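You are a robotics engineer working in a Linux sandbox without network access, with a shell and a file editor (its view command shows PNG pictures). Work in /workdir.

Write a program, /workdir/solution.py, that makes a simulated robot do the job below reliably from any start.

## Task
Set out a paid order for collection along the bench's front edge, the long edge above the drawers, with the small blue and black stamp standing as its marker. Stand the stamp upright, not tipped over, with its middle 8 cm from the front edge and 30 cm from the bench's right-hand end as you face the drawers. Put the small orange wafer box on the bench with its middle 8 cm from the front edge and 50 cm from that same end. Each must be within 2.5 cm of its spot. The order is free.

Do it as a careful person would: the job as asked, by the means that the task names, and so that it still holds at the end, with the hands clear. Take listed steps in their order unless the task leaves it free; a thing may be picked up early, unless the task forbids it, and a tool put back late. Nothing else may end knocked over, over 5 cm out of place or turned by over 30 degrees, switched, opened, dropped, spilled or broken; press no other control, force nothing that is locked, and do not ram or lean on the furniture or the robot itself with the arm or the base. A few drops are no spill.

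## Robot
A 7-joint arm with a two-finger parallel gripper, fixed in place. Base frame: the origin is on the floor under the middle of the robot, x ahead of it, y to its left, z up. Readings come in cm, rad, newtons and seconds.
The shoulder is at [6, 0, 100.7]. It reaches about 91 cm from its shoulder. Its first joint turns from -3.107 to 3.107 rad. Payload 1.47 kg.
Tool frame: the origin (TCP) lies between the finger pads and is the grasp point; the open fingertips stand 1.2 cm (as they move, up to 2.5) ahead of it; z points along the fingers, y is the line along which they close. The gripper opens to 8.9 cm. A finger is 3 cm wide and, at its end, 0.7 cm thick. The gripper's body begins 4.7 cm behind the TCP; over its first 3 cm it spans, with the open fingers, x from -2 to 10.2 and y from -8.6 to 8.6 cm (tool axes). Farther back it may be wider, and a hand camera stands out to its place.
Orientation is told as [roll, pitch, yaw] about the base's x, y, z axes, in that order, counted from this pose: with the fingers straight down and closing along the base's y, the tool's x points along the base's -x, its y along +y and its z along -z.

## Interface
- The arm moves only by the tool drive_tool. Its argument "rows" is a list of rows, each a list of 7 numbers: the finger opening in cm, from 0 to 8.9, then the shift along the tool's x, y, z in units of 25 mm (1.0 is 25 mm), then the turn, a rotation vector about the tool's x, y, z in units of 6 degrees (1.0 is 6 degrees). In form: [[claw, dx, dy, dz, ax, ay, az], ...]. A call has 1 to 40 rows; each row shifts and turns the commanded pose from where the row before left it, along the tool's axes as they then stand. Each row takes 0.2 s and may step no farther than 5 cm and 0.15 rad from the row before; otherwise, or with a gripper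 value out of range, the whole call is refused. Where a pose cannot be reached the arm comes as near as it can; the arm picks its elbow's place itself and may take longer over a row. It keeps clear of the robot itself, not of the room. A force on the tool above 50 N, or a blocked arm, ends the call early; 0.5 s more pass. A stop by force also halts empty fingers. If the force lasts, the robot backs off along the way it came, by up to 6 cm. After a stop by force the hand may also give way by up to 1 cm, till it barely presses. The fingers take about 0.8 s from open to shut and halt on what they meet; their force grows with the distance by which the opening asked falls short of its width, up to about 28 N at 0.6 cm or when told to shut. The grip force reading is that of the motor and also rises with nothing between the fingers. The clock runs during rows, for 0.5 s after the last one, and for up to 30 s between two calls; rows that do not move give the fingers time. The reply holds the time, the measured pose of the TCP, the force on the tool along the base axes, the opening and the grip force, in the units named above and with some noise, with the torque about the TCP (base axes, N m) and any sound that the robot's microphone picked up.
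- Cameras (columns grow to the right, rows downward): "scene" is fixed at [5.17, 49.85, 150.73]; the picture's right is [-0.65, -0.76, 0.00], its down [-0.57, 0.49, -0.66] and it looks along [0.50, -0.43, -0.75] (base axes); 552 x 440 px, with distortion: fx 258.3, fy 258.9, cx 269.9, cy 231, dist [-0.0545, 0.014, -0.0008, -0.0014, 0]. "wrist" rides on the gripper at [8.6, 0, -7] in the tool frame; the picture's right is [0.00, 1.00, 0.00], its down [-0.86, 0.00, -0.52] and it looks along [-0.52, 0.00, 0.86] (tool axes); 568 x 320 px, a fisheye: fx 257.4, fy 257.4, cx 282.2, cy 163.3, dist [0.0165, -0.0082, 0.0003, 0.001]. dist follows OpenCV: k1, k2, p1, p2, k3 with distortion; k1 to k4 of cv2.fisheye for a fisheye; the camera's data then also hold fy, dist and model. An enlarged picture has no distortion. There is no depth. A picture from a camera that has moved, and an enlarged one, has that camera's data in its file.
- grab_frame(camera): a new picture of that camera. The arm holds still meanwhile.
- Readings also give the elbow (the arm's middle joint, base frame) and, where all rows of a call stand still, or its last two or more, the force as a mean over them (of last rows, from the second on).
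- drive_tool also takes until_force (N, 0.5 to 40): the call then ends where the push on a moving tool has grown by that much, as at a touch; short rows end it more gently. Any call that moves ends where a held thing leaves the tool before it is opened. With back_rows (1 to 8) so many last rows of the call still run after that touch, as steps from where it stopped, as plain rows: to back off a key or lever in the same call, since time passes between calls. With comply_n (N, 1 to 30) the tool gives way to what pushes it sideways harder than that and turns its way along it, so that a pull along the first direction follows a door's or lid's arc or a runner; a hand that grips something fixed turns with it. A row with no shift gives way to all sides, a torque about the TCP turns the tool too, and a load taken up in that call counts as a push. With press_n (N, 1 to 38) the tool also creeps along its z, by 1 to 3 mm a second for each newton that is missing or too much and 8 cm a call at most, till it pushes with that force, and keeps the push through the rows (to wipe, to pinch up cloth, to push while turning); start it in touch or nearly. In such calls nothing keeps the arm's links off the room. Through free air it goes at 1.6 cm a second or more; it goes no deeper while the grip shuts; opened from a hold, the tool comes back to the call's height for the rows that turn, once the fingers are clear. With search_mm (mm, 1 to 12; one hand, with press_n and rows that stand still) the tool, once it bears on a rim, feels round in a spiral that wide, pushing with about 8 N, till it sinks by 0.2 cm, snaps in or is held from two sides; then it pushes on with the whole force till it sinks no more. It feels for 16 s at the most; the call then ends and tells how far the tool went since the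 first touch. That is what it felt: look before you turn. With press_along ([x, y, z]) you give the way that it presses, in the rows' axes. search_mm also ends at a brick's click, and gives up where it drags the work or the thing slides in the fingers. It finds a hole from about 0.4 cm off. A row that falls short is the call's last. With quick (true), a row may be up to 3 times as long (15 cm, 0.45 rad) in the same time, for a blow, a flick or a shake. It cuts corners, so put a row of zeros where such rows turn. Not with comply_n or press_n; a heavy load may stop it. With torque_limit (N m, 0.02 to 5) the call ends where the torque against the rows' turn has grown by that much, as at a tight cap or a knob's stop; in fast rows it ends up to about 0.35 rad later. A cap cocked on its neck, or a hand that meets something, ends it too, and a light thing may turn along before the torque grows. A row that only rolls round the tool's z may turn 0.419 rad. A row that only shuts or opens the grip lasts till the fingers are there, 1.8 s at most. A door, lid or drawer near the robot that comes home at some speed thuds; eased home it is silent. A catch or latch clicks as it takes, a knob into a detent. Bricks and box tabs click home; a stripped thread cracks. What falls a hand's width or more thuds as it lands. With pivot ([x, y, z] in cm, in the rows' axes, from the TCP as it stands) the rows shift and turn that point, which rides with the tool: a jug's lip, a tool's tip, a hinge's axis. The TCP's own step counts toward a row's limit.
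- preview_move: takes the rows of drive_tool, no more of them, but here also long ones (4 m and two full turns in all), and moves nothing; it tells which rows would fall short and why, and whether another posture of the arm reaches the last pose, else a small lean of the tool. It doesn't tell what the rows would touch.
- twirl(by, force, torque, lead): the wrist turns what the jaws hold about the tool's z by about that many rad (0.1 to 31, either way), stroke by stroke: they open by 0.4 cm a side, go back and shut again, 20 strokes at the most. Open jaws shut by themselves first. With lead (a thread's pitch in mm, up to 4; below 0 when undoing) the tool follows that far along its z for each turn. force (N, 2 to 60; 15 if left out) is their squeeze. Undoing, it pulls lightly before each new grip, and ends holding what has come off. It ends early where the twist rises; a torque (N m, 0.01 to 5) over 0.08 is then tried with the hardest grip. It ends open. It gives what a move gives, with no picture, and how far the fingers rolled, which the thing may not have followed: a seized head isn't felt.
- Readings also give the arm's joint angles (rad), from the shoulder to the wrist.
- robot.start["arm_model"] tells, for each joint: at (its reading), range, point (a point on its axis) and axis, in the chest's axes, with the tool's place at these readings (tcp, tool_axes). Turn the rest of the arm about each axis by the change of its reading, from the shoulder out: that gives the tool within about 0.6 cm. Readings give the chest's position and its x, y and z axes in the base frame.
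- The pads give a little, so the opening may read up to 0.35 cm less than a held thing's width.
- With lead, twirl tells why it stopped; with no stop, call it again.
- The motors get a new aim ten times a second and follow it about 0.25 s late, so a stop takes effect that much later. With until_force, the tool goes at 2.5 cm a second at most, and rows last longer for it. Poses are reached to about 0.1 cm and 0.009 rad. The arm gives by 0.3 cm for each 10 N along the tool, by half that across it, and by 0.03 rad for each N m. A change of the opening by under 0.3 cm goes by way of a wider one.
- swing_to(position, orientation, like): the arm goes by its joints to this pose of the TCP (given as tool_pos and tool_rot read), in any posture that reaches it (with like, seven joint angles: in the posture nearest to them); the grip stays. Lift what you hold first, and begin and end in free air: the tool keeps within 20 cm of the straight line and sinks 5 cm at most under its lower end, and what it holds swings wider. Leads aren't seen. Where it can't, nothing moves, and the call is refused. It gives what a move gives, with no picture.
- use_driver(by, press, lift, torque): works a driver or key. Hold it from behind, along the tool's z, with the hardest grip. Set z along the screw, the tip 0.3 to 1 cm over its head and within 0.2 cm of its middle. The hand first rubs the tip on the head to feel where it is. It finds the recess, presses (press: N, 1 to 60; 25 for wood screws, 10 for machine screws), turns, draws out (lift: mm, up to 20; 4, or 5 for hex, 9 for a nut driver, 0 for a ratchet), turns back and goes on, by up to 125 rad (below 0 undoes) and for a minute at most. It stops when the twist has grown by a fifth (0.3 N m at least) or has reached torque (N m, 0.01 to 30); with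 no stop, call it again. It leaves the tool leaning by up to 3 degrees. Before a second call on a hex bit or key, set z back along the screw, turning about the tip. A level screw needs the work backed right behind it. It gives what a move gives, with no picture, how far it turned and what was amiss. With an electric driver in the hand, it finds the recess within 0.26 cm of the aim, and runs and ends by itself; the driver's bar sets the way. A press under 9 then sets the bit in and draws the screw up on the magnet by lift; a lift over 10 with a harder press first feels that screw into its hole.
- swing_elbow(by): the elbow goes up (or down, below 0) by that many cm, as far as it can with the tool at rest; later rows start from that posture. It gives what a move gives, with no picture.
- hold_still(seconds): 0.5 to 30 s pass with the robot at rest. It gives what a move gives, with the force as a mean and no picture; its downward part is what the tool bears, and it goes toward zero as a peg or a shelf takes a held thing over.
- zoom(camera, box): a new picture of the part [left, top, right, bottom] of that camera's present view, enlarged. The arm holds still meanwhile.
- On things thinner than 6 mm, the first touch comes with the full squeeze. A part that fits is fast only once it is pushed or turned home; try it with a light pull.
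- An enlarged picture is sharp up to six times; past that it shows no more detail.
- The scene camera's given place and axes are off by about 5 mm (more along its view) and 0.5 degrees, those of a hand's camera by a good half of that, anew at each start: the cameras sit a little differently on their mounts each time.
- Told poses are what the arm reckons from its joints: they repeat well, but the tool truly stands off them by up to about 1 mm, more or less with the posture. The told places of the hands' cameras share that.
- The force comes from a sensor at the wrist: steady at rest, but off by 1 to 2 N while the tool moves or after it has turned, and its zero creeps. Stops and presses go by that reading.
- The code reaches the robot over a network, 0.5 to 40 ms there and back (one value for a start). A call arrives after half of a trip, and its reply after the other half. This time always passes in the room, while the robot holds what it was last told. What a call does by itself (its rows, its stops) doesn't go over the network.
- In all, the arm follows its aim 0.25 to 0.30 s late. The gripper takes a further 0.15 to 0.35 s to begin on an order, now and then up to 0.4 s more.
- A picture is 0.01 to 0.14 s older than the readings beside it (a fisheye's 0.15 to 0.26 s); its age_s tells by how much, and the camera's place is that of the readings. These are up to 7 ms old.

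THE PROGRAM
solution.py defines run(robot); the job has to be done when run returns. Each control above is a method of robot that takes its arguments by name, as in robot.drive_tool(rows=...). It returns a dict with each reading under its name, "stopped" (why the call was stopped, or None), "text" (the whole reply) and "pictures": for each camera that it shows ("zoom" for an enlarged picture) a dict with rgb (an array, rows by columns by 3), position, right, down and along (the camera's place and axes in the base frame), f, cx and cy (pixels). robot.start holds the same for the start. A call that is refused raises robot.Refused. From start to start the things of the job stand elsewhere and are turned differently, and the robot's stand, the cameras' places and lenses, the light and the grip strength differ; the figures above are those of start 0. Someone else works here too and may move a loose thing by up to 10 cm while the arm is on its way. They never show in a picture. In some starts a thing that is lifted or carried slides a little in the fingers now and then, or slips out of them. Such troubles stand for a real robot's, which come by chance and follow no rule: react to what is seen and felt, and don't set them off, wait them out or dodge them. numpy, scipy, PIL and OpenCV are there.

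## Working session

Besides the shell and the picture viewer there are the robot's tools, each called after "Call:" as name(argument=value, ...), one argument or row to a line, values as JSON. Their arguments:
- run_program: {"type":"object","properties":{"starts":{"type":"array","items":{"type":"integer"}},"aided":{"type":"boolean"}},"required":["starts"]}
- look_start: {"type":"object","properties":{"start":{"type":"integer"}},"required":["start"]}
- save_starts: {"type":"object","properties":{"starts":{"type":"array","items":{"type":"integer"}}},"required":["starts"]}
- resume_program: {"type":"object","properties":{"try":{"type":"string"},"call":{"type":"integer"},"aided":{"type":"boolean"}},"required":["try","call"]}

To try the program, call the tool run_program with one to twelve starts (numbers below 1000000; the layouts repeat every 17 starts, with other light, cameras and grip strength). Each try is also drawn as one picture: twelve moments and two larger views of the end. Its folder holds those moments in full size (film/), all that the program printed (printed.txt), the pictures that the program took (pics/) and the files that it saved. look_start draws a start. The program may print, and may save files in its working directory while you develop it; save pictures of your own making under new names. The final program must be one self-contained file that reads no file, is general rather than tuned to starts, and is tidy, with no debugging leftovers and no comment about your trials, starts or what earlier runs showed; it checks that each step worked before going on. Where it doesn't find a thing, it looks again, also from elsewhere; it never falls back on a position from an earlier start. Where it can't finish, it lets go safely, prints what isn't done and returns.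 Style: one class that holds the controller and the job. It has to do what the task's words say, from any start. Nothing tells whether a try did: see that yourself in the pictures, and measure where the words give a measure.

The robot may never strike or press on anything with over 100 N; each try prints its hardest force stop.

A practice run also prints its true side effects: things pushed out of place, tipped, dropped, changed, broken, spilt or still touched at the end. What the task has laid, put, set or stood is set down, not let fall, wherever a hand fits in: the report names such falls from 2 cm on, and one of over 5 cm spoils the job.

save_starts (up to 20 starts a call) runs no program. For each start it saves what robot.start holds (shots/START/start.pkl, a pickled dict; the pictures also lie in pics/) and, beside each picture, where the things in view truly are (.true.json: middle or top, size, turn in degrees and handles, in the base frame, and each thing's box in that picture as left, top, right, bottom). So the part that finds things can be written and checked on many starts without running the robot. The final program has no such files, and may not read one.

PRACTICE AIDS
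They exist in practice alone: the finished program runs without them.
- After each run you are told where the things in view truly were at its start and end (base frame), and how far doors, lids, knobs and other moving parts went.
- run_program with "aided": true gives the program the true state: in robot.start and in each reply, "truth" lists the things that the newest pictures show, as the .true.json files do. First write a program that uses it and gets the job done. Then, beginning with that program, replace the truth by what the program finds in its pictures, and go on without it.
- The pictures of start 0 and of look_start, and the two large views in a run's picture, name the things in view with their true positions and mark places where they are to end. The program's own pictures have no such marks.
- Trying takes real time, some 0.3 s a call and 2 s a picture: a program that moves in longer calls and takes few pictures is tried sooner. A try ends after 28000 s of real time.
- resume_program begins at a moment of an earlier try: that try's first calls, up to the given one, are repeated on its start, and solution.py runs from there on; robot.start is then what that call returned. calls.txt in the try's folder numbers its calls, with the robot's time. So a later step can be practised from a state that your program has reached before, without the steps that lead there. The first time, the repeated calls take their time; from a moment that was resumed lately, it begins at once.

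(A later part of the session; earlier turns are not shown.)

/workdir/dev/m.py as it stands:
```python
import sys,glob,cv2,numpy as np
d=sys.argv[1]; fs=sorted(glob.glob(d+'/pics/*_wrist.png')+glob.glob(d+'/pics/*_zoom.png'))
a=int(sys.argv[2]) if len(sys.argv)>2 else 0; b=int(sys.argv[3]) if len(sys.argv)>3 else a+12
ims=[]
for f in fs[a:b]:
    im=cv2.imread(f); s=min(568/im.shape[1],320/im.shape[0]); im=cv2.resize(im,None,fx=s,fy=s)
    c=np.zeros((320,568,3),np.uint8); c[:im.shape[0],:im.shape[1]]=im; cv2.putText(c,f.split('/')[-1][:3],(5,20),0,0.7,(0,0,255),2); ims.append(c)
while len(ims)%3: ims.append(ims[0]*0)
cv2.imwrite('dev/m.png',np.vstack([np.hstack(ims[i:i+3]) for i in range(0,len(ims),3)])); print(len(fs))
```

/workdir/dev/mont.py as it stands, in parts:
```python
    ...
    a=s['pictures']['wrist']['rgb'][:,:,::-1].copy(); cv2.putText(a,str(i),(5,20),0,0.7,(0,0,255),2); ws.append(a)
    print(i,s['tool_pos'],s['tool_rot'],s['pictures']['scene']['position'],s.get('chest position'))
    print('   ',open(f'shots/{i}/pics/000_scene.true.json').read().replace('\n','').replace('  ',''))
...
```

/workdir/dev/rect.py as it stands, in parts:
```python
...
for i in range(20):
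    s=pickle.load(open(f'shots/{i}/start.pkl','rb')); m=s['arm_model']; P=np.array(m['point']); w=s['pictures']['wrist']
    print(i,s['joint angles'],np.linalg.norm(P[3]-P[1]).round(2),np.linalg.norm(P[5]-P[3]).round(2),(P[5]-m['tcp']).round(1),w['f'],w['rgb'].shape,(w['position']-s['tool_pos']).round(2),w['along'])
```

```bash
cd /workdir; cat > dev/tag.py <<'E'
import sys,glob,cv2,numpy as np,pickle
pat,tag,k=sys.argv[1],sys.argv[2],int(sys.argv[3])
ims=[]
for d in sorted(glob.glob(pat)):
    L=[e for e in pickle.load(open(d+'/log.pkl','rb')) if e['tag'].startswith(tag)]
    c=L[k]['pic']['rgb'][:,:,::-1].copy(); cv2.putText(c,d.split('/')[-1],(5,20),0,0.7,(0,0,255),2); ims.append(c)
while len(ims)%3: ims.append(ims[0]*0)
cv2.imwrite('dev/m.png',np.vstack([np.hstack(ims[i:i+3]) for i in range(0,len(ims),3)]))
E
python3 dev/tag.py 'runs/003_*' survey 1
```

```text
(no output)
```

View /workdir/dev/m.png

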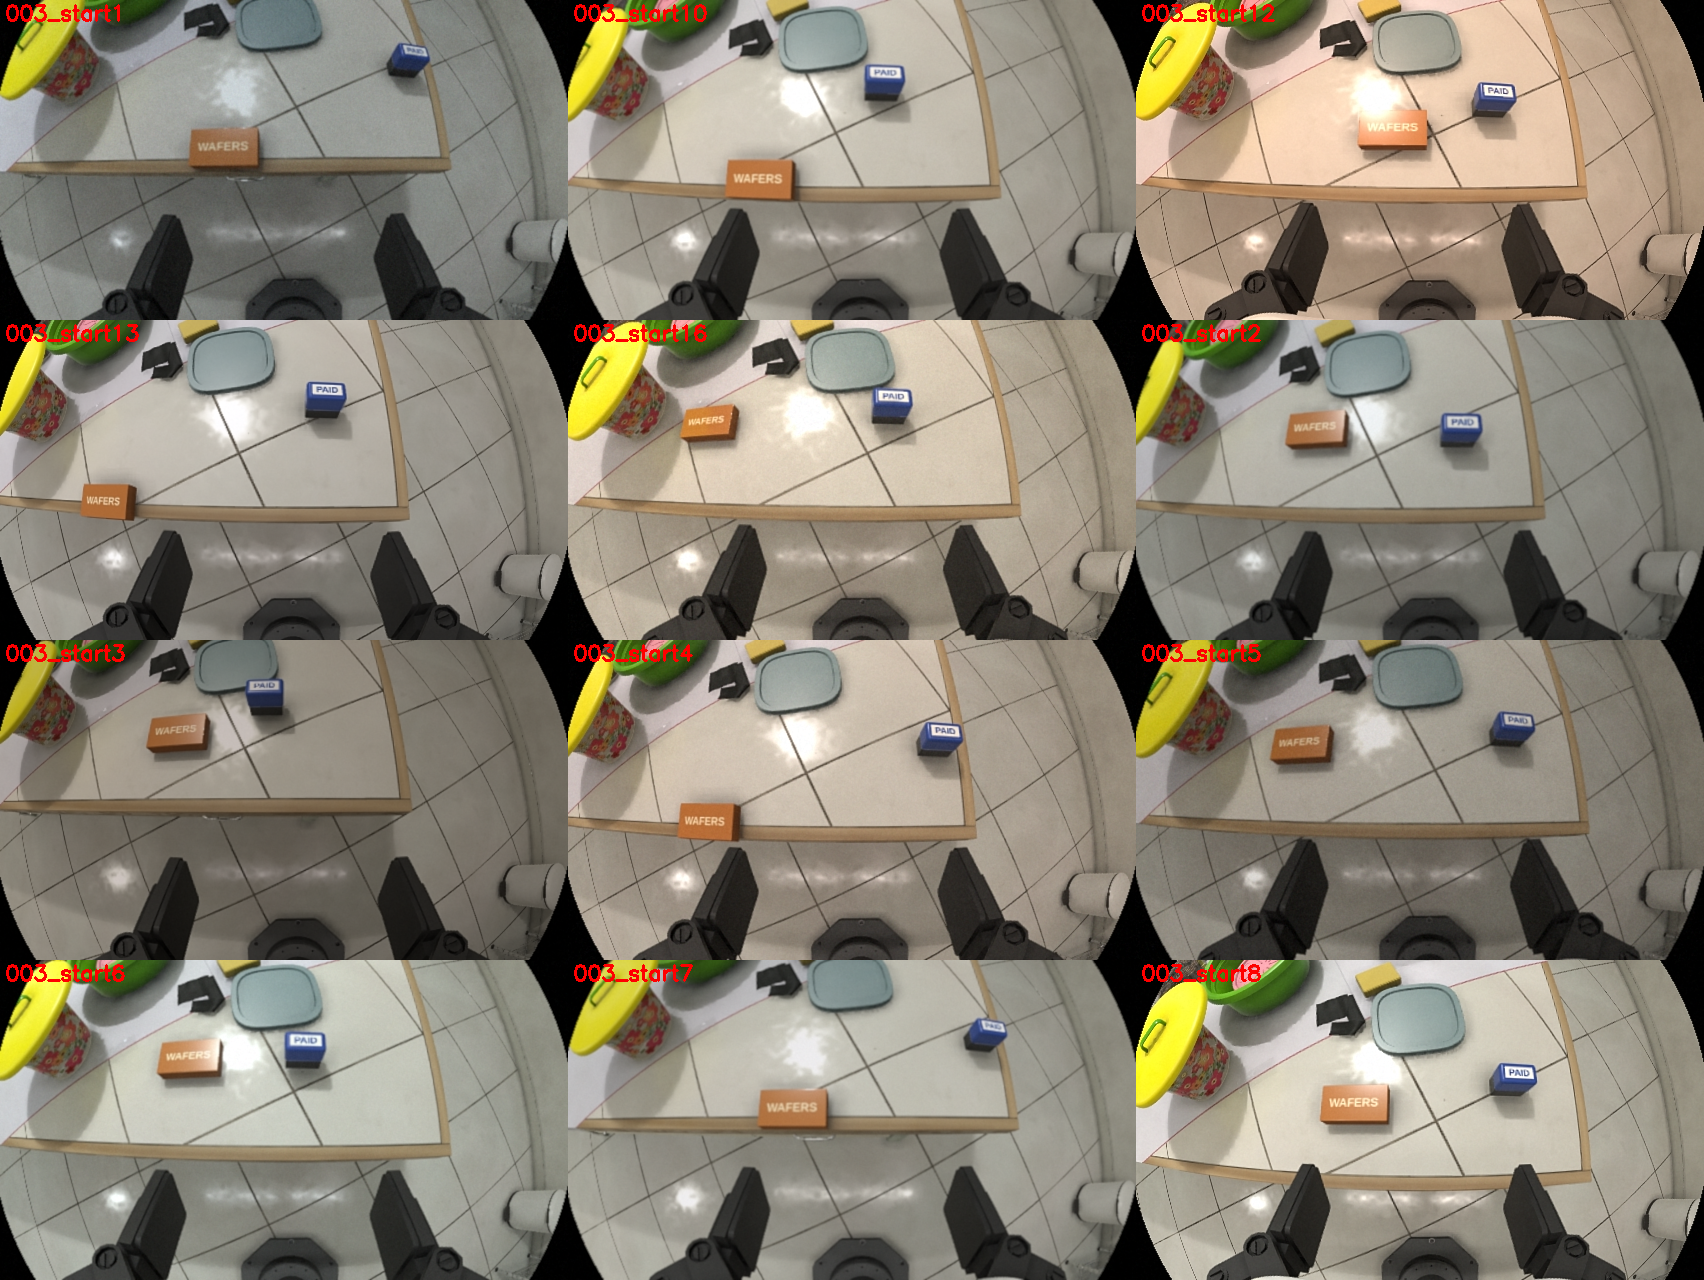

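```bash
cd /workdir; python3 dev/m.py runs/003_start3 5 20
```

```text
21
```

View /workdir/dev/m.png

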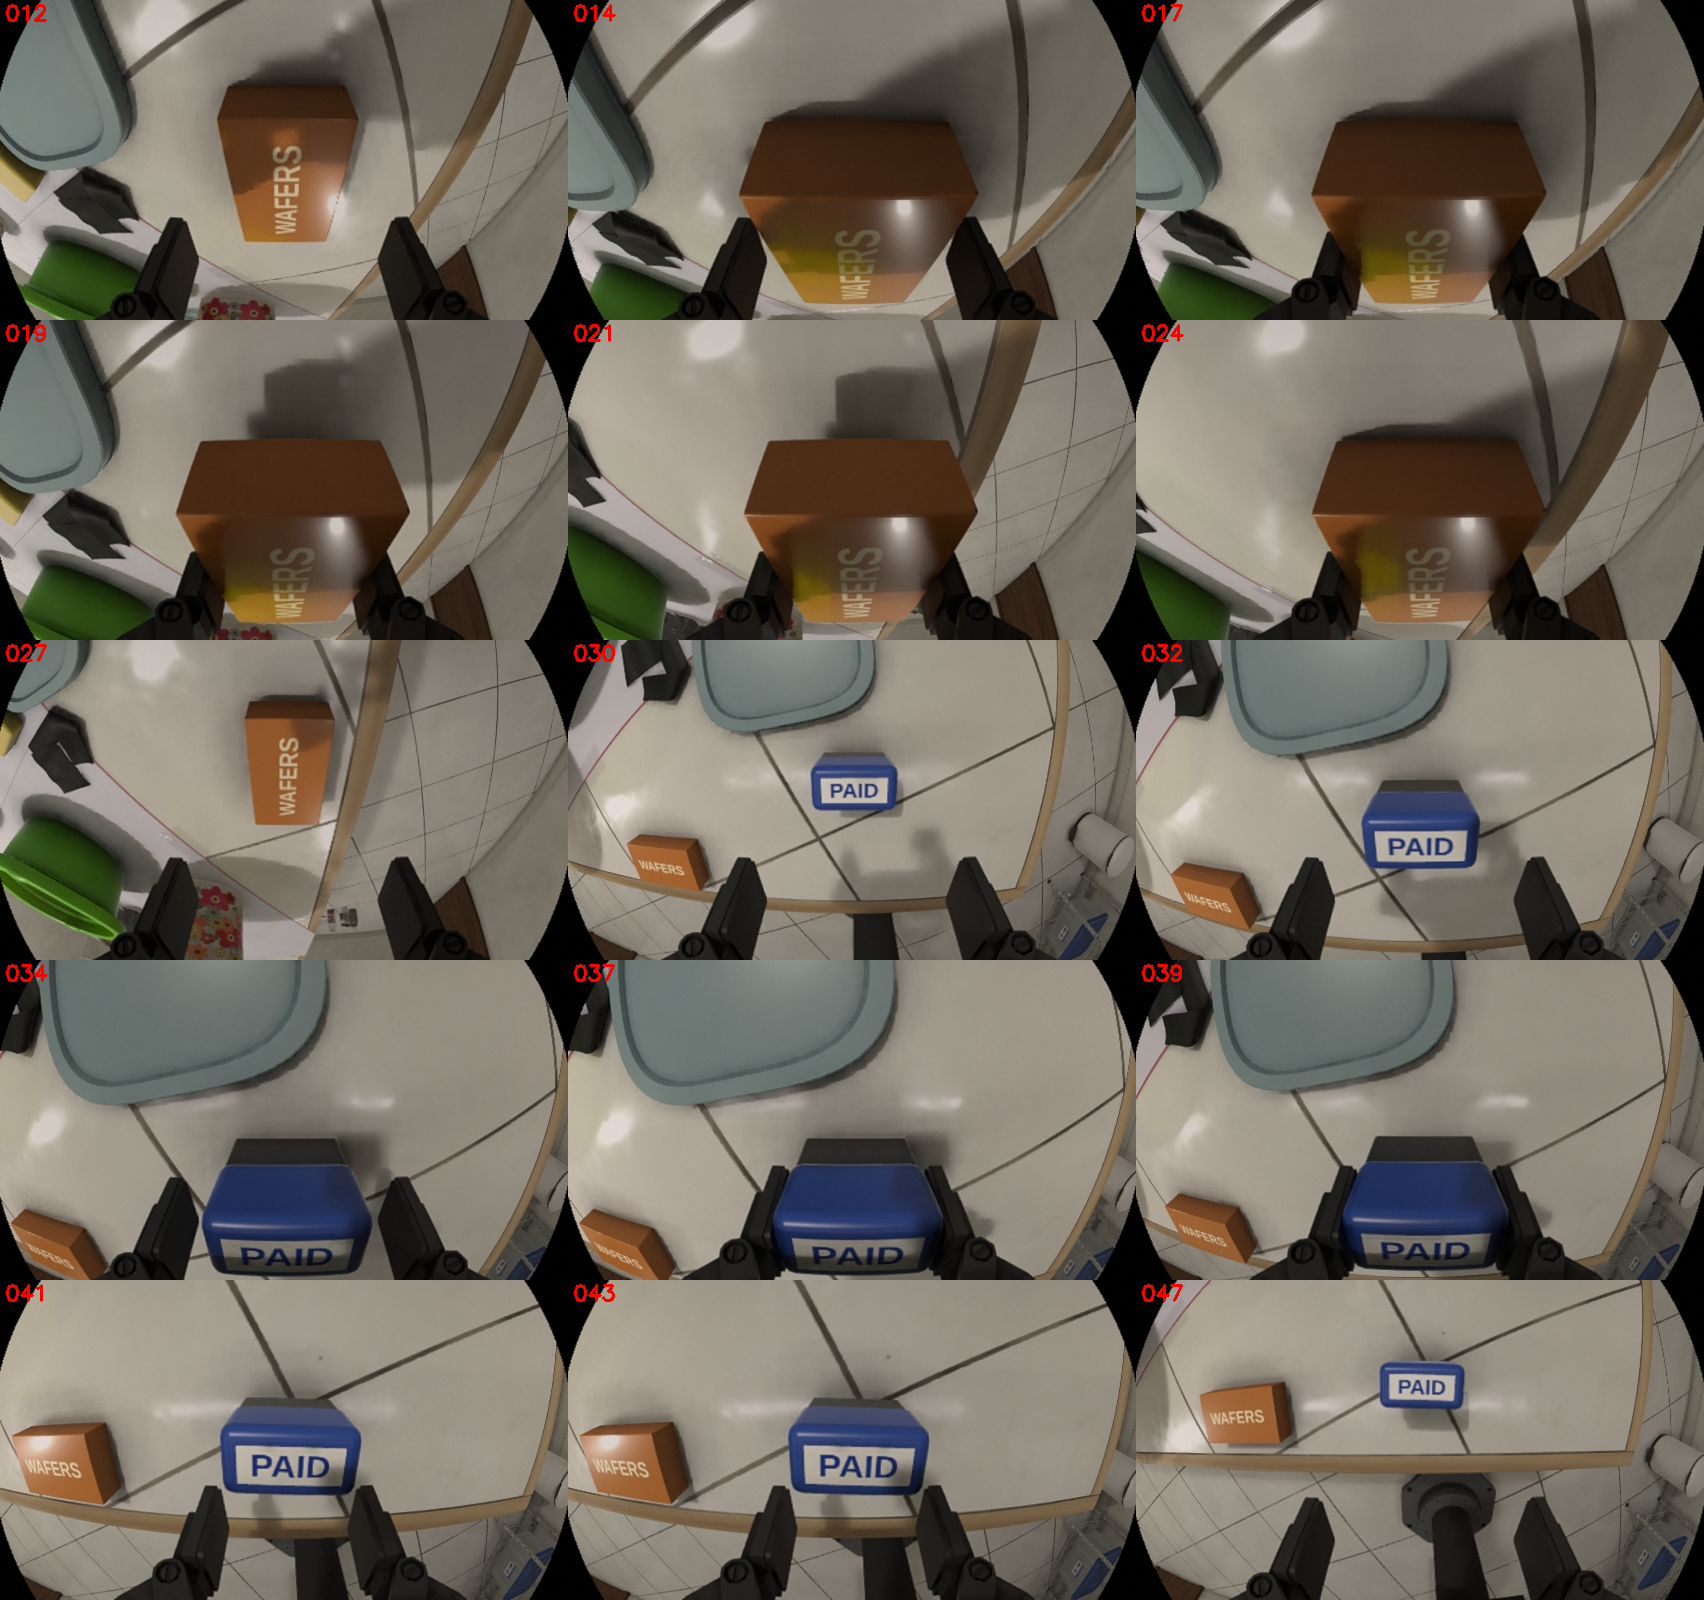

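```bash
cd /workdir; cat > dev/col.py <<'E'
import pickle,cv2,numpy as np,glob,sys
def feat(rgb):
    f=np.log(cv2.GaussianBlur(rgb.astype(np.float32),(0,0),0.8)+8)
    g=f[...,1]; rg=f[...,0]-g; bg=f[...,2]-g
    m=(g>np.median(g))&(rgb.max(2)<250)
    return rg-np.median(rg[m]),bg-np.median(bg[m]),g-np.median(g[m])
rows=[]
for d,idx in (('12',[1,3,8]),('3',[2,4,9]),('10',[1,3,4]),('1',[0,11,15])):
    L=pickle.load(open(f'runs/003_start{d}/log.pkl','rb')); r=[]
    for i in idx:
        rgb=L[i]['pic']['rgb']; rg,bg,g=feat(rgb); im=rgb[:,:,::-1].copy()
        for m,c in (((rg>0.28)&(bg<-0.12),(0,255,0)),((bg>0.25)&(rg<0.05),(0,0,255))):
            cs,_=cv2.findContours(m.astype(np.uint8),cv2.RETR_EXTERNAL,cv2.CHAIN_APPROX_NONE); cv2.drawContours(im,cs,-1,c,1)
        r.append(im)
    rows.append(np.hstack(r))
cv2.imwrite('dev/m.png',np.vstack(rows))
E
python3 dev/col.py
```

```text
(no output)
```

View /workdir/dev/m.png

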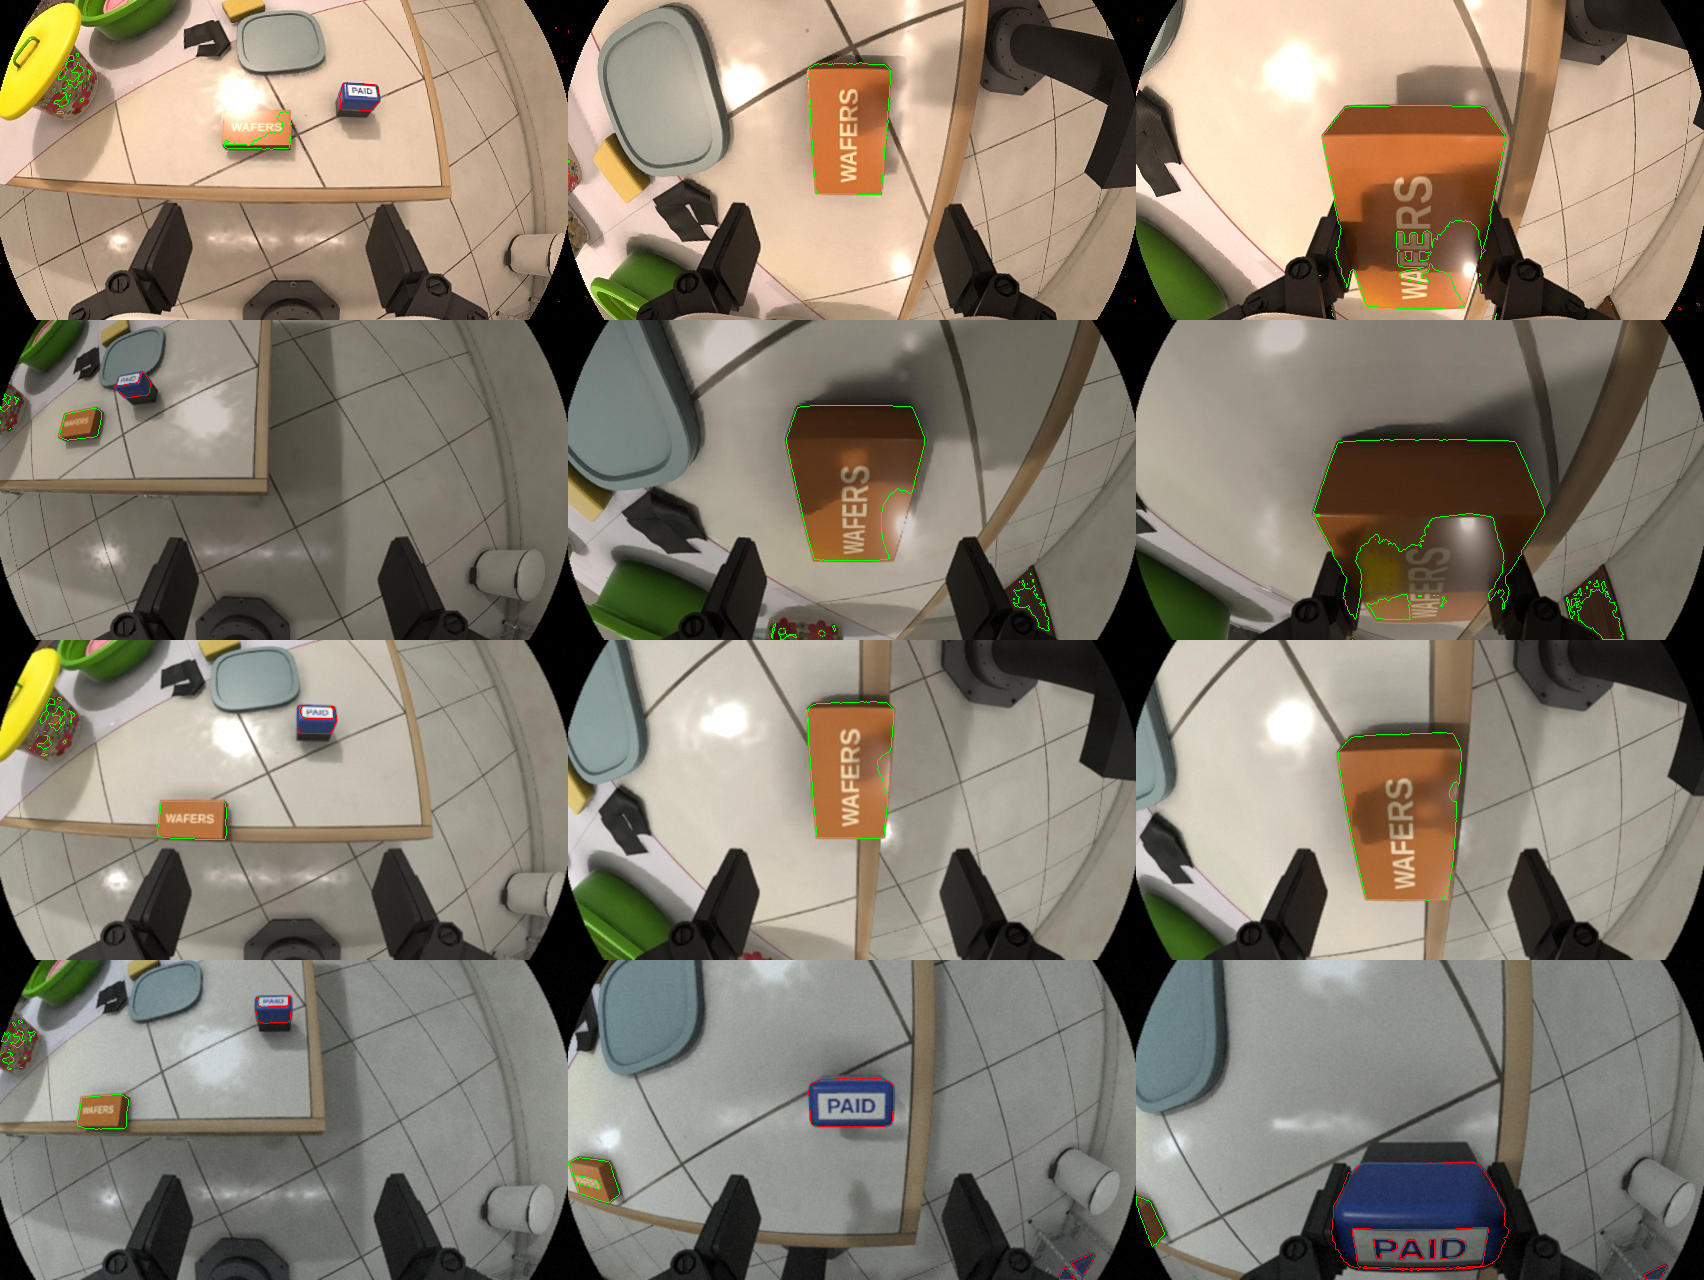

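```bash
cd /workdir; cat > dev/cal.py <<'E'
import pickle,cv2,numpy as np,glob,sys
from scipy.optimize import least_squares
from scipy.spatial.transform import Rotation as Rot
rot=lambda v:Rot.from_rotvec(v).as_matrix()
def feat(rgb):
    f=np.log(cv2.GaussianBlur(rgb.astype(np.float32),(0,0),0.8)+8)
    g=f[...,1]; rg=f[...,0]-g; bg=f[...,2]-g
    m=(g>np.median(g))&(rgb.max(2)<250)
    return rg-np.median(rg[m]),bg-np.median(bg[m]),g-np.median(g[m])
def rays(c,uv):
    K=np.array([[c['f'],0,c['cx']],[0,c['fy'],c['cy']],[0,0,1]])
    p=cv2.fisheye.undistortPoints(uv.reshape(-1,1,2).astype(float),K,c['dist']).reshape(-1,2)
    d=np.c_[p,np.ones(len(p))]; return d/np.linalg.norm(d,axis=1)[:,None]
def gap(o,d,c,A,h,r):
    o=(o-c)@A; d=d@A; h=np.array(h)-r; out=[]
    for i,j in ((0,1),(1,2),(2,0)):
        out.append((abs(o[i]*d[:,j]-o[j]*d[:,i])-h[i]*abs(d[:,j])-h[j]*abs(d[:,i]))/(np.hypot(d[:,i],d[:,j])+1e-9))
    return np.max(out,0)-r
for dd in sorted(glob.glob('runs/003_*')):
    L=pickle.load(open(dd+'/log.pkl','rb')); obs=[]
    for e in L:
        if not e['tag'].startswith(('survey','hover','near','after','final','around')): continue
        c=e['pic']; rg,bg,g=feat(c['rgb'])
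        for nm,m in (('wafer box',(rg>.28)&(bg<-.12)),('self-inking stamp',(bg>.25)&(rg<.05))):
            if ' ' in e['tag'] and nm not in e['tag']: continue
            t=[t for t in e['truth'] if t['name']==nm]
            if not t: continue
            cs,_=cv2.findContours(m.astype(np.uint8),0,1)
            if not cs: continue
            k=max(cs,key=cv2.contourArea)[::3,0]; k=k[k[:,1]<215]
            if len(k)<10: continue
            obs.append((nm,c['position'],np.array([c['right'],c['down'],c['along']]).T,rays(c,k),np.array(t[0]['centre']),rot([0,0,np.radians(t[0]['yaw'])])))
    def res(x):
        o=[]
        for nm,p,C,d,c,A in obs:
            p=p+C@x[:3]; d=d@(C@rot(x[3:6])).T
            if nm[0]=='w': g=gap(p,d,c,A,[5.5,3,1.5],0)*257/np.linalg.norm(p-c)-x[8]
            else: g=gap(p,d,c+[0,0,3.6-x[6]],A,[3.1,1.7,x[6]],x[7])*257/np.linalg.norm(p-c)-x[9]
            o.append(g)
        return np.concatenate(o)
    s=least_squares(res,[0,0,0,0,0,0,2.2,.3,0,0],loss='cauchy')
    print(dd[-8:],s.x[:3].round(2),np.degrees(s.x[3:6]).round(2),s.x[6:].round(2),np.median(abs(s.fun)).round(2))
E
python3 dev/cal.py
python3 - <<'E'
import cv2,numpy as np,pickle
o=[]
for i,(x,y) in ((9,(385,145)),(15,(180,100)),(1,(345,60)),(7,(60,105)),(11,(150,50))):
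    a=pickle.load(open(f'/workdir/shots/{i}/start.pkl','rb'))['pictures']['scene']['rgb'][y:y+110,x:x+110,::-1]
    o.append(cv2.resize(a,None,fx=3,fy=3,interpolation=cv2.INTER_CUBIC))
cv2.imwrite('/workdir/dev/m.png',np.hstack(o))
E
```

```text
3_start1 [-0.07 -0.14  0.34] [0.3  0.28 0.45] [ 2.13  0.59 -1.42 -1.18] 0.7
_start10 [ 0.   -0.15  0.23] [-0.1   0.29  0.04] [ 2.15  0.41 -1.19 -1.76] 0.89
_start12 [ 0.05  0.23 -0.44] [ 0.17  0.14 -0.16] [ 2.11  0.63 -1.19 -1.3 ] 0.67
_start13 [ 0.02 -0.22  0.11] [-0.13  0.31 -0.3 ] [ 2.12  0.68 -1.34 -0.98] 0.52
_start16 [-0.38  0.11 -0.16] [ 0.01  0.16 -0.1 ] [ 2.14  0.88 -1.72 -0.63] 0.81
3_start2 [ 0.06 -0.27 -0.42] [-0.08 -0.04  0.4 ] [ 2.18  0.9  -1.7  -0.9 ] 0.58
3_start3 [-0.15 -0.4   0.08] [-0.01 -0.22 -0.12] [ 2.04  0.47 -1.64 -1.12] 0.79
3_start4 [0.05 0.07 0.22] [ 0.05  0.26 -0.08] [ 2.18  0.77 -1.36 -0.99] 0.67
3_start5 [-0.1   0.27  0.37] [-0.61  0.25 -0.15] [ 2.16  0.6  -1.64 -1.51] 0.62
3_start6 [ 0.17 -0.26  0.48] [-0.58  0.34 -0.04] [ 2.07  0.46 -1.62 -1.29] 0.74
3_start7 [-0.38 -0.05 -0.29] [-0.16  0.26  0.17] [ 2.2   0.65 -1.54 -1.07] 0.75
3_start8 [ 0.17 -0.08 -0.35] [-0.39 -0.05 -0.06] [ 2.04  0.53 -1.16 -1.25] 0.6
```

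View /workdir/dev/m.png

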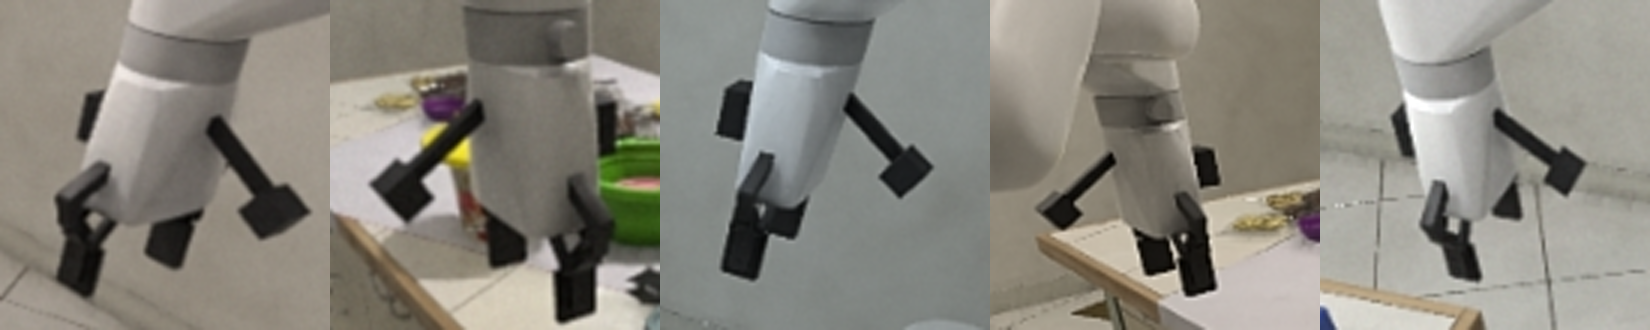

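```bash
cd /workdir; cat > dev/core.py <<'E'
"""Sets out the stamp and the wafer box on their spots along the bench's front edge.

Everything is measured with the wrist camera. Lengths are in cm and angles in rad;
a pose is a 4 x 4 matrix, in the base frame unless it is said otherwise.
"""
from itertools import product
from types import SimpleNamespace

import cv2
import numpy as np
from numpy.linalg import inv, norm
from scipy.optimize import least_squares
from scipy.spatial.transform import Rotation

UP = np.array([0.0, 0.0, 1.0])
FINGERS_DOWN = np.diag([-1.0, 1.0, -1.0])

OPEN = 8.9              # widest opening of the fingers
FINGERTIP = 2.1         # how far the tips stand ahead of the TCP in a wide grip
GRIP_DEPTH = 2.6        # the TCP goes no deeper than this under a thing's top
HOVER = 12.0            # distance from a grasp for the first close look
NEAR = 6.0              # distance from a grasp for the second close look
CARRY = 3.0             # a carried thing's clearance over the bench
STEEPEST = 1.0          # largest lean of the tool from the vertical
ROLL_LIMIT = 2.7        # usable part of the last joint's range
ON_SPOT = 1.2           # a thing farther than this from its spot is moved again
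ALLOWED = 2.5           # what the task allows
ATTEMPTS = 10

# Boxes (lowest corner, highest corner) around the open hand, in the tool frame.
HAND = (
    ((-1.5, 4.4, -4.7), (1.5, 5.6, 1.2)),
    ((-1.5, -5.6, -4.7), (1.5, -4.4, 1.2)),
    ((-2.0, -8.6, -7.7), (2.0, 8.6, -4.7)),
    ((6.0, -2.5, -10.0), (10.2, 2.5, -4.7)),
    ((-6.0, -5.0, -22.0), (5.0, 5.0, -8.0)),
)


class OrderSetter:
    """Finds the bench and the two things, moves them and checks the result."""

    def __init__(self, robot):
        self.robot = robot
        self.state = robot.start
        self.claw = OPEN
        self.height = None      # of the bench's top
        self.bench = None       # front right corner; x goes inward, y along the front edge
        self.clutter = []       # (view, mask of the other things on the bench)
        self.finger_masks = {}
        self.pixel_rays = None
        self.hand = np.vstack([self.box_points(low, high) for low, high in HAND])

        # A part is (centre, half sizes, edge radius) in the thing's own frame.
        # Rests are the turns from upright to each way in which it can lie.
        quarter = np.pi / 2
        self.things = [
            SimpleNamespace(
                name="wafer box", spot=(8.0, 50.0), colour="orange", pose=None,
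                half=np.array([5.5, 3.0, 1.5]), hold_at=np.zeros(3),
                painted=((0, 0, 0), (5.5, 3.0, 1.5), 0.0), foot=None, label=None,
                rests=[(0, 0, 0), (quarter, 0, 0)], must_stand=False),
            SimpleNamespace(
                name="stamp", spot=(8.0, 30.0), colour="blue", pose=None,
                half=np.array([3.1, 1.7, 3.6]), hold_at=np.array([0.0, 0.0, 1.0]),
                painted=((0, 0, 1.45), (3.1, 1.7, 2.15), 0.5),
                foot=((0, 0, -2.15), (2.8, 1.45, 1.45), 0.0),
                label=((0, 0, 3.6), (2.4, 1.05, 0.01), 0.0),
                rests=[(0, 0, 0), (quarter, 0, 0), (0, quarter, 0)], must_stand=True),
        ]

        model = robot.start["arm_model"]
        joints = np.array(model["point"])
        tool_z = np.array(model["axis"][6])
        from_wrist = np.array(model["tcp"]) - joints[5]
        self.shoulder = robot.start["chest position"] + joints[1] @ robot.start["chest axes"]
        self.reach = norm(joints[3] - joints[1]) + norm(joints[5] - joints[3]) - 0.8
        self.wrist_behind = from_wrist @ tool_z
        self.wrist_aside = norm(np.cross(from_wrist, tool_z))

    # ------------------------------------------------------------------ the job

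    def run(self):
        try:
            self.survey()
            self.set_out()
        except (RuntimeError, self.robot.Refused) as trouble:
            print(f"Cannot go on: {trouble}")
            try:
                self.let_go()
            except self.robot.Refused as refusal:
                print(f"The hand could not be cleared: {refusal}")
        for thing in self.things:
            if self.in_place(thing, ALLOWED):
                print(f"The {thing.name} is set out, {self.miss(thing):.1f} cm from its spot.")
            else:
                print(f"Not done: the {thing.name} is not set out on its spot.")

    def survey(self):
        """Looks along the bench till its height, its corner and both things are known."""
        tool = self.tool()
        level = max(tool[2, 3], self.shoulder[2] + 10)
        self.travel(self.shifted(tool, (level - tool[2, 3]) * UP))
        row = [(44, -20), (44, 5), (44, 30)]
        row.sort(key=lambda place: place[1], reverse=bool(tool[1, 3] > 5))
        views = []
        for ahead, aside in row + [(40, -42), (56, -25), (56, 10), (32, 10), (36, 48)]:
            place = [self.shoulder[0] + ahead, self.shoulder[1] + aside, level]
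            pose = self.frame(self.looking(0.0, 0.85), place)
            if views:
                self.travel(pose)
            else:
                self.swing(pose)
            views.append(self.look())
            if len(views) >= len(row) and self.find_bench(views):
                break
        else:
            raise RuntimeError("the bench's front right corner was not found")

        # From inside both edges the trim's sides are hidden, so its outline is the true edge.
        for place in ((10, 22), (12, 12), (8, 32)):
            views.append(self.look_from(*place))
            corner = self.find_corner(views[-1:])
            if corner is not None and norm((corner - self.bench)[:3, 3]) < 3:
                self.bench = corner
                break
        else:
            raise RuntimeError("a second look did not confirm the bench's corner")

        for view in views:
            self.update(view)
        self.clutter = [(view, self.clutter_mask(view)) for view in views]
        if any(thing.pose is None for thing in self.things):
            self.inspect()

    def set_out(self):
        """Moves one thing at a time till a look from above shows both on their spots."""
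        for _ in range(ATTEMPTS):
            move = self.next_move()
            if move is None:
                self.inspect()
                move = self.next_move()
                if move is None:
                    return
            if not self.transfer(*move):
                self.inspect()
        self.inspect()

    def next_move(self):
        """A thing and its spot, or a place to park it where each is in the other's way."""
        waiting = [t for t in self.things if t.pose is not None and not self.in_place(t, ON_SPOT)]
        for offset in ((0, 0), (9, 0), (9, -12), (0, -15), (9, 12)):
            for thing in waiting:
                spot = np.add(thing.spot, offset)
                if (offset == (0, 0) or len(waiting) > 1) and self.plan(thing, spot):
                    return thing, spot
        return None

    def transfer(self, thing, spot):
        """Picks a thing up and sets it down; tells whether it was then seen at the spot."""
        plan = self.approach(thing, spot)
        if plan is None:
            return False
        self.grip(0.0)
        if self.holds(plan):
            self.carry(thing, plan)
        else:
            print(f"The fingers did not shut squarely on the {thing.name}.")
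        self.let_go()
        seen = self.update(self.look())
        return thing.name in seen and self.miss(thing, spot) < ON_SPOT

    def approach(self, thing, spot):
        """Brings the open fingers round the thing, looking at each stage; gives the plan."""
        for _ in range(5):
            plan = self.plan(thing, spot)
            if plan is None:
                return None
            self.travel(self.hover(plan.grasp))
            aimed_at = thing.pose
            if thing.name not in self.update(self.look()) and not self.look_aside(thing):
                return None
            if self.in_place(thing, ON_SPOT):
                return None
            plan = self.plan(thing, spot)
            if plan is None:
                return None
            if self.drift(thing, aimed_at) > 3 or self.angle(self.tool(), plan.grasp) > 0.3:
                continue
            if self.descend(thing, plan):
                return plan
            print(f"The {thing.name} was not where the hand aimed; aiming again.")
            self.withdraw()
        return None

    def descend(self, thing, plan):
        aimed_at = thing.pose
        if not self.move(self.backed(plan.grasp, NEAR), 0.5, until_force=6):
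            return False
        if thing.name in self.update(self.look()) and self.drift(thing, aimed_at) > 0.9:
            return False
        if not self.move(plan.grasp, 0.5, until_force=6):
            return False
        found = self.track(thing, self.look(), aimed_at, held=False)
        if found is None:
            return False
        offset = np.abs((found - aimed_at)[:3, 3] @ plan.grasp[:3, :3])
        return offset[0] < 1.2 and offset[1] < 1.2

    def carry(self, thing, plan):
        """Takes the held thing to its goal, as far as the hold lasts, and lowers it there."""
        held = plan.held
        for pose in plan.way:
            held = self.check_hold(thing, plan, held) if self.move(pose, 1.5) else None
            if held is None or self.clearance(thing, self.tool() @ held) < 0.8:
                print(f"The {thing.name} slipped or was stopped on the way; taking it anew.")
                return
        for _ in range(3):
            place = plan.goal @ inv(held)
            if self.angle(place, plan.way[-1]) > 0.6 or not self.hand_is_free(place, thing):
                return
            if not self.move(self.shifted(place, 1.8 * UP), 0.5, until_force=6):
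                return
            self.lower(3.0)
            held = self.check_hold(thing, plan, held)
            if held is None:
                return
            pose = self.tool() @ held
            if self.angle(pose, plan.goal) < 0.12 and self.clearance(thing, pose) < 0.9:
                return
            self.move(self.shifted(self.tool(), 1.5 * UP), 1.0)

    def check_hold(self, thing, plan, held):
        """The held thing's pose in the tool frame, or None if it has left the fingers."""
        if not self.holds(plan):
            return None
        found = self.track(thing, self.look(), self.tool() @ held, held=True)
        return None if found is None else inv(self.tool()) @ found

    def holds(self, plan):
        return abs(self.state["width"] - plan.width) < 0.6

    def lower(self, depth):
        self.move(self.shifted(self.tool(), -depth * UP), 0.25, until_force=3)

    def let_go(self):
        """Makes sure that what is held bears on the bench, opens and takes the hand away."""
        if self.claw < OPEN:
            if self.state["width"] > 1.0:
                self.lower(self.tool()[2, 3] - self.height - 1.5)
            self.grip(OPEN)
        self.withdraw()

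    def withdraw(self):
        if self.bench is None:
            return
        tool = self.tool()
        rise = self.height + HOVER + 2.5 - tool[2, 3]
        if rise > HOVER - NEAR:
            self.move(self.backed(tool, NEAR), 1.5)
        if rise > 1:
            self.move(self.hover(tool, min(rise, HOVER)), 2.0)

    def inspect(self):
        """Finds both things afresh from well above the bench, from several places if need be."""
        for thing in self.things:
            thing.pose = None
        for place in ((12, 38), (12, 18), (4, 52), (18, 30), (0, 8), (0, 30)):
            self.update(self.look_from(*place))
            if all(thing.pose is not None for thing in self.things):
                return

    def look_aside(self, thing):
        """Looks again from a little higher and nearer the robot, to get out of a glare."""
        tool = self.tool()
        self.travel(self.shifted(tool, 3 * UP - 6 * self.outward(tool)))
        seen = thing.name in self.update(self.look())
        self.travel(tool)
        return seen

    def miss(self, thing, spot=None):
        place = self.apply(inv(self.bench), thing.pose[:3, 3])[:2]
        return norm(place - (thing.spot if spot is None else spot))

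    def in_place(self, thing, tolerance):
        if thing.pose is None or (thing.must_stand and thing.pose[2, 2] < 0.95):
            return False
        return self.miss(thing) < tolerance

    def drift(self, thing, earlier):
        """How far the thing's corners have moved since it had the earlier pose."""
        now, then = self.corners(thing, thing.pose), self.corners(thing, earlier)
        return norm(now[:, None] - then[None], axis=2).min(axis=1).max()

    def clearance(self, thing, pose):
        return self.corners(thing, pose)[:, 2].min() - self.height

    # ----------------------------------------------------------------- planning

    def plan(self, thing, spot):
        """The plainest grasp, way and goal that are within reach and free, or None."""
        best = None
        goals = self.goals(thing, spot)
        for cost, grasp, held, width in sorted(self.grasps(thing), key=lambda g: g[0]):
            if best and cost >= best.cost:
                break
            if not self.can_work_at(grasp, thing):
                continue
            cost += self.crowding(self.apply(grasp, self.hand))
            for extra, goal in goals:
                if best and cost + extra >= best.cost:
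                    break
                place = goal @ inv(held)
                if not self.can_work_at(place, thing):
                    continue
                detour, way = self.way(thing, held, grasp, place)
                total = cost + extra + detour + self.crowding(self.apply(place, self.hand))
                if way and (best is None or total < best.cost):
                    best = SimpleNamespace(
                        cost=total, grasp=grasp, held=held, width=width, way=way, goal=goal)
        return best

    def grasps(self, thing):
        """Yields (cost, tool pose, the thing's pose in the shut hand, width) for each pinch.

        A lean turns the tool about its closing line. A cant tips that line, which
        gains reach; the thing then squares itself to the pads as they shut.
        """
        top = self.corners(thing, thing.pose)[:, 2].max()
        middle = self.apply(thing.pose, thing.hold_at)
        for axis, side in product(range(3), (1, -1)):
            across, width = side * thing.pose[:3, axis], 2 * thing.half[axis]
            if abs(across[2]) > 0.5 or width > OPEN - 2:
                continue
            along = np.cross(UP, across)
            straight = np.column_stack([along, across, -UP])
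            roll = self.roll(self.frame(straight, middle))
            effort = 0.1 * abs(roll - self.state["joint angles"][6]) + 0.08 * width
            spare = np.abs(along @ thing.pose[:3, :3]) @ thing.half - 3.0
            shifts = (0.0, spare, -spare) if spare > 1 else (0.0,)
            outward = np.sign(across @ self.outward(thing.pose))
            for lean, cant in product(np.radians(np.arange(-55, 56, 5)), (0.0, 0.13, 0.26)):
                square = straight @ self.turn([0, lean, 0])
                axes = self.turn(-outward * cant * along) @ square
                drop = np.abs(axes[2]) @ [1.5, width / 2 + 0.7, FINGERTIP]
                for shift in shifts:
                    point = middle + shift * along
                    point[2] = max(point[2], top - GRIP_DEPTH, self.height + drop + 0.5)
                    cost = effort + abs(lean) + 5 * cant + 0.2 * abs(shift)
                    held = inv(self.frame(square, point)) @ thing.pose
                    yield cost, self.frame(axes, point), held, width

    def goals(self, thing, spot):
        """(cost, pose) for the thing on the spot, neatest first: square to the edge."""
        rest = np.eye(3)
        if not thing.must_stand and abs(thing.pose[2, 2]) < 0.5:
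            rest = self.turn(thing.rests[1])
        found = []
        for yaw in np.radians(np.arange(0, 360, 30)):
            axes = self.turn(yaw * UP) @ rest
            goal = self.bench @ self.frame(axes, [*spot, np.abs(rest[2]) @ thing.half])
            body = self.apply(goal, self.box_points(-thing.half, thing.half))
            if self.avoids_others(body, thing):
                found.append((0.8 * abs(np.sin(yaw)) + 0.1 * self.angle(goal, thing.pose), goal))
        return sorted(found, key=lambda entry: entry[0])

    def way(self, thing, held, grasp, place):
        """(cost, tool poses) of a low way over the bench that goes round what stands on it."""
        first, last = self.shifted(grasp, CARRY * UP), self.shifted(place, CARRY * UP)
        body = self.apply(held, self.box_points(-thing.half, thing.half))
        span = (last - first)[:3, 3]
        sideways = np.cross(UP, span) / max(norm(span[:2]), 1e-6)
        halfway = self.between(first, last, self.roll(first), count=2)[1]
        best = (np.inf, None)
        for swerve in (0, 8, -8, 16, -16):
            cost = 0.03 * abs(swerve)
            if cost >= best[0]:
                break
            middle = self.shifted(halfway, swerve * sideways)
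            if swerve and self.apply(inv(self.bench), middle[:3, 3])[:2].min() < 5:
                continue
            poses = (self.between(first, middle, self.roll(first), count=4)[1:]
                     + self.between(middle, last, self.roll(middle), count=4)[1:])
            if all(self.reachable(pose) and self.hand_is_free(pose, thing)
                   and self.avoids_others(self.apply(pose, body), thing, 0.8) for pose in poses):
                cost += max(self.crowding(self.apply(pose, body)) for pose in poses)
                if cost < best[0]:
                    direct = not swerve and norm(span) < 14 and self.angle(first, last) < 0.8
                    best = (cost, [first, last] if direct else [first, middle, last])
        return best

    def can_work_at(self, pose, thing):
        poses = (pose, self.shifted(pose, CARRY * UP), self.backed(pose, NEAR))
        return (all(self.reachable(p) for p in poses)
                and all(self.hand_is_free(p, thing) for p in poses))

    def reachable(self, pose):
        return (-pose[2, 2] > np.cos(STEEPEST) and self.overreach(pose) <= 0
                and abs(self.roll(pose)) < ROLL_LIMIT)

    def hand_is_free(self, pose, thing):
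        points = self.apply(pose, self.hand)
        return points[:, 2].min() > self.height + 0.3 and self.avoids_others(points, thing)

    def avoids_others(self, points, thing, margin=1.5):
        for other in self.things:
            if other is not thing and other.pose is not None:
                outside = np.maximum(np.abs(self.apply(inv(other.pose), points)) - other.half, 0)
                if norm(outside, axis=1).min() < margin:
                    return False
        return True

    def crowding(self, points):
        """A cost for the points that lie on clutter in every survey view that shows them."""
        shown = np.zeros(len(points))
        covered = np.zeros(len(points))
        for view, mask in self.clutter:
            rows, columns, valid = self.pixels(view, points)
            shown += valid
            covered += valid & mask[rows, columns]
        count = np.count_nonzero((shown >= 2) & (covered == shown))
        return 0.5 * np.sqrt(count)

    def overreach(self, pose):
        """By how much the wrist would lie beyond the stretched arm."""
        span = pose[:3, 3] - self.shoulder
        along = span @ pose[:3, 2]
        aside = norm(span - along * pose[:3, 2])
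        return np.hypot(along - self.wrist_behind, aside - self.wrist_aside) - self.reach

    def roll(self, pose):
        """The last joint's angle at a pose, with the elbow up."""
        outward = self.outward(pose)
        return np.arctan2(-outward @ pose[:3, 1], outward @ pose[:3, 0])

    def outward(self, pose):
        span = (pose[:3, 3] - self.shoulder) * [1, 1, 0]
        return span / norm(span)

    def hover(self, pose, distance=HOVER):
        """A pose that far above, drawn back along the fingers and kept within reach."""
        above = self.backed(pose, distance)
        above[2, 3] = pose[2, 3] + distance
        return self.shifted(above, -1.1 * max(self.overreach(above), 0) * self.outward(above))

    # ------------------------------------------------------------------- motion

    def tool(self):
        axes = Rotation.from_euler("xyz", self.state["tool_rot"]).as_matrix() @ FINGERS_DOWN
        return self.frame(axes, self.state["tool_pos"])

    def move(self, target, step, **options):
        """Drives straight to a pose, step cm a row; tells whether it got there unhindered."""
        poses = self.between(self.tool(), target, self.state["joint angles"][6], step=step)
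        rows = []
        for before, after in zip(poses, poses[1:]):
            change = inv(before) @ after
            spin = Rotation.from_matrix(change[:3, :3]).as_rotvec(degrees=True)
            rows.append([self.claw, *(change[:3, 3] / 2.5).tolist(), *(spin / 6).tolist()])
        rows.append([self.claw, 0, 0, 0, 0, 0, 0])
        for first in range(0, len(rows), 40):
            self.state = self.robot.drive_tool(rows=rows[first:first + 40], **options)
            if self.state["stopped"]:
                return False
        return self.arrived(target)

    def travel(self, target):
        """A move through free air; where the posture is what stops it, the arm changes that."""
        if self.move(target, 3.5):
            return
        if self.state["stopped"]:
            raise RuntimeError(f"the arm was stopped ({self.state['stopped']})")
        tool = self.tool()
        clear = self.hover(tool, max(self.shoulder[2] + 8 - tool[2, 3], 0))
        self.move(clear, 3.5)
        self.swing(self.hover(target, max(self.shoulder[2] + 8 - target[2, 3], 0)))
        if not self.move(target, 3.5):
            raise RuntimeError("the arm did not get to where it was sent")

    def swing(self, target):
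        """Goes by the joints to a pose high over the bench, ending with the elbow up."""
        outward = self.outward(target)
        like = [np.arctan2(outward[1], outward[0]), 0, 0, 1.9, 0, 0.9, self.roll(target)]
        angles = Rotation.from_matrix(target[:3, :3] @ FINGERS_DOWN).as_euler("xyz")
        self.state = self.robot.swing_to(position=target[:3, 3].tolist(),
                                         orientation=angles.tolist(),
                                         like=[float(angle) for angle in like])
        if not self.arrived(target):
            raise RuntimeError("the arm did not get to where it was swung")

    def arrived(self, target):
        tool = self.tool()
        return norm((tool - target)[:3, 3]) < 0.6 and self.angle(tool, target) < 0.05

    def grip(self, opening):
        self.claw = opening
        self.state = self.robot.drive_tool(rows=[[opening, 0, 0, 0, 0, 0, 0]] * 2)

    def between(self, start, end, roll, step=None, count=None):
        """Even steps from start to end, rolling the way round that the last joint allows."""
        axis = np.cross(start[:3, 2], end[:3, 2])
        tip = axis / max(norm(axis), 1e-9) * np.arctan2(norm(axis), start[:3, 2] @ end[:3, 2])
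        rest = (self.turn(tip) @ start[:3, :3]).T @ end[:3, :3]
        twist = np.arctan2(rest[1, 0], rest[0, 0])
        twist += 2 * np.pi * round((self.roll(end) - roll - twist) / (2 * np.pi))
        span = (end - start)[:3, 3]
        if count is None:
            count = 1 + int(max(norm(span) / step, np.hypot(twist, norm(tip)) / 0.13))
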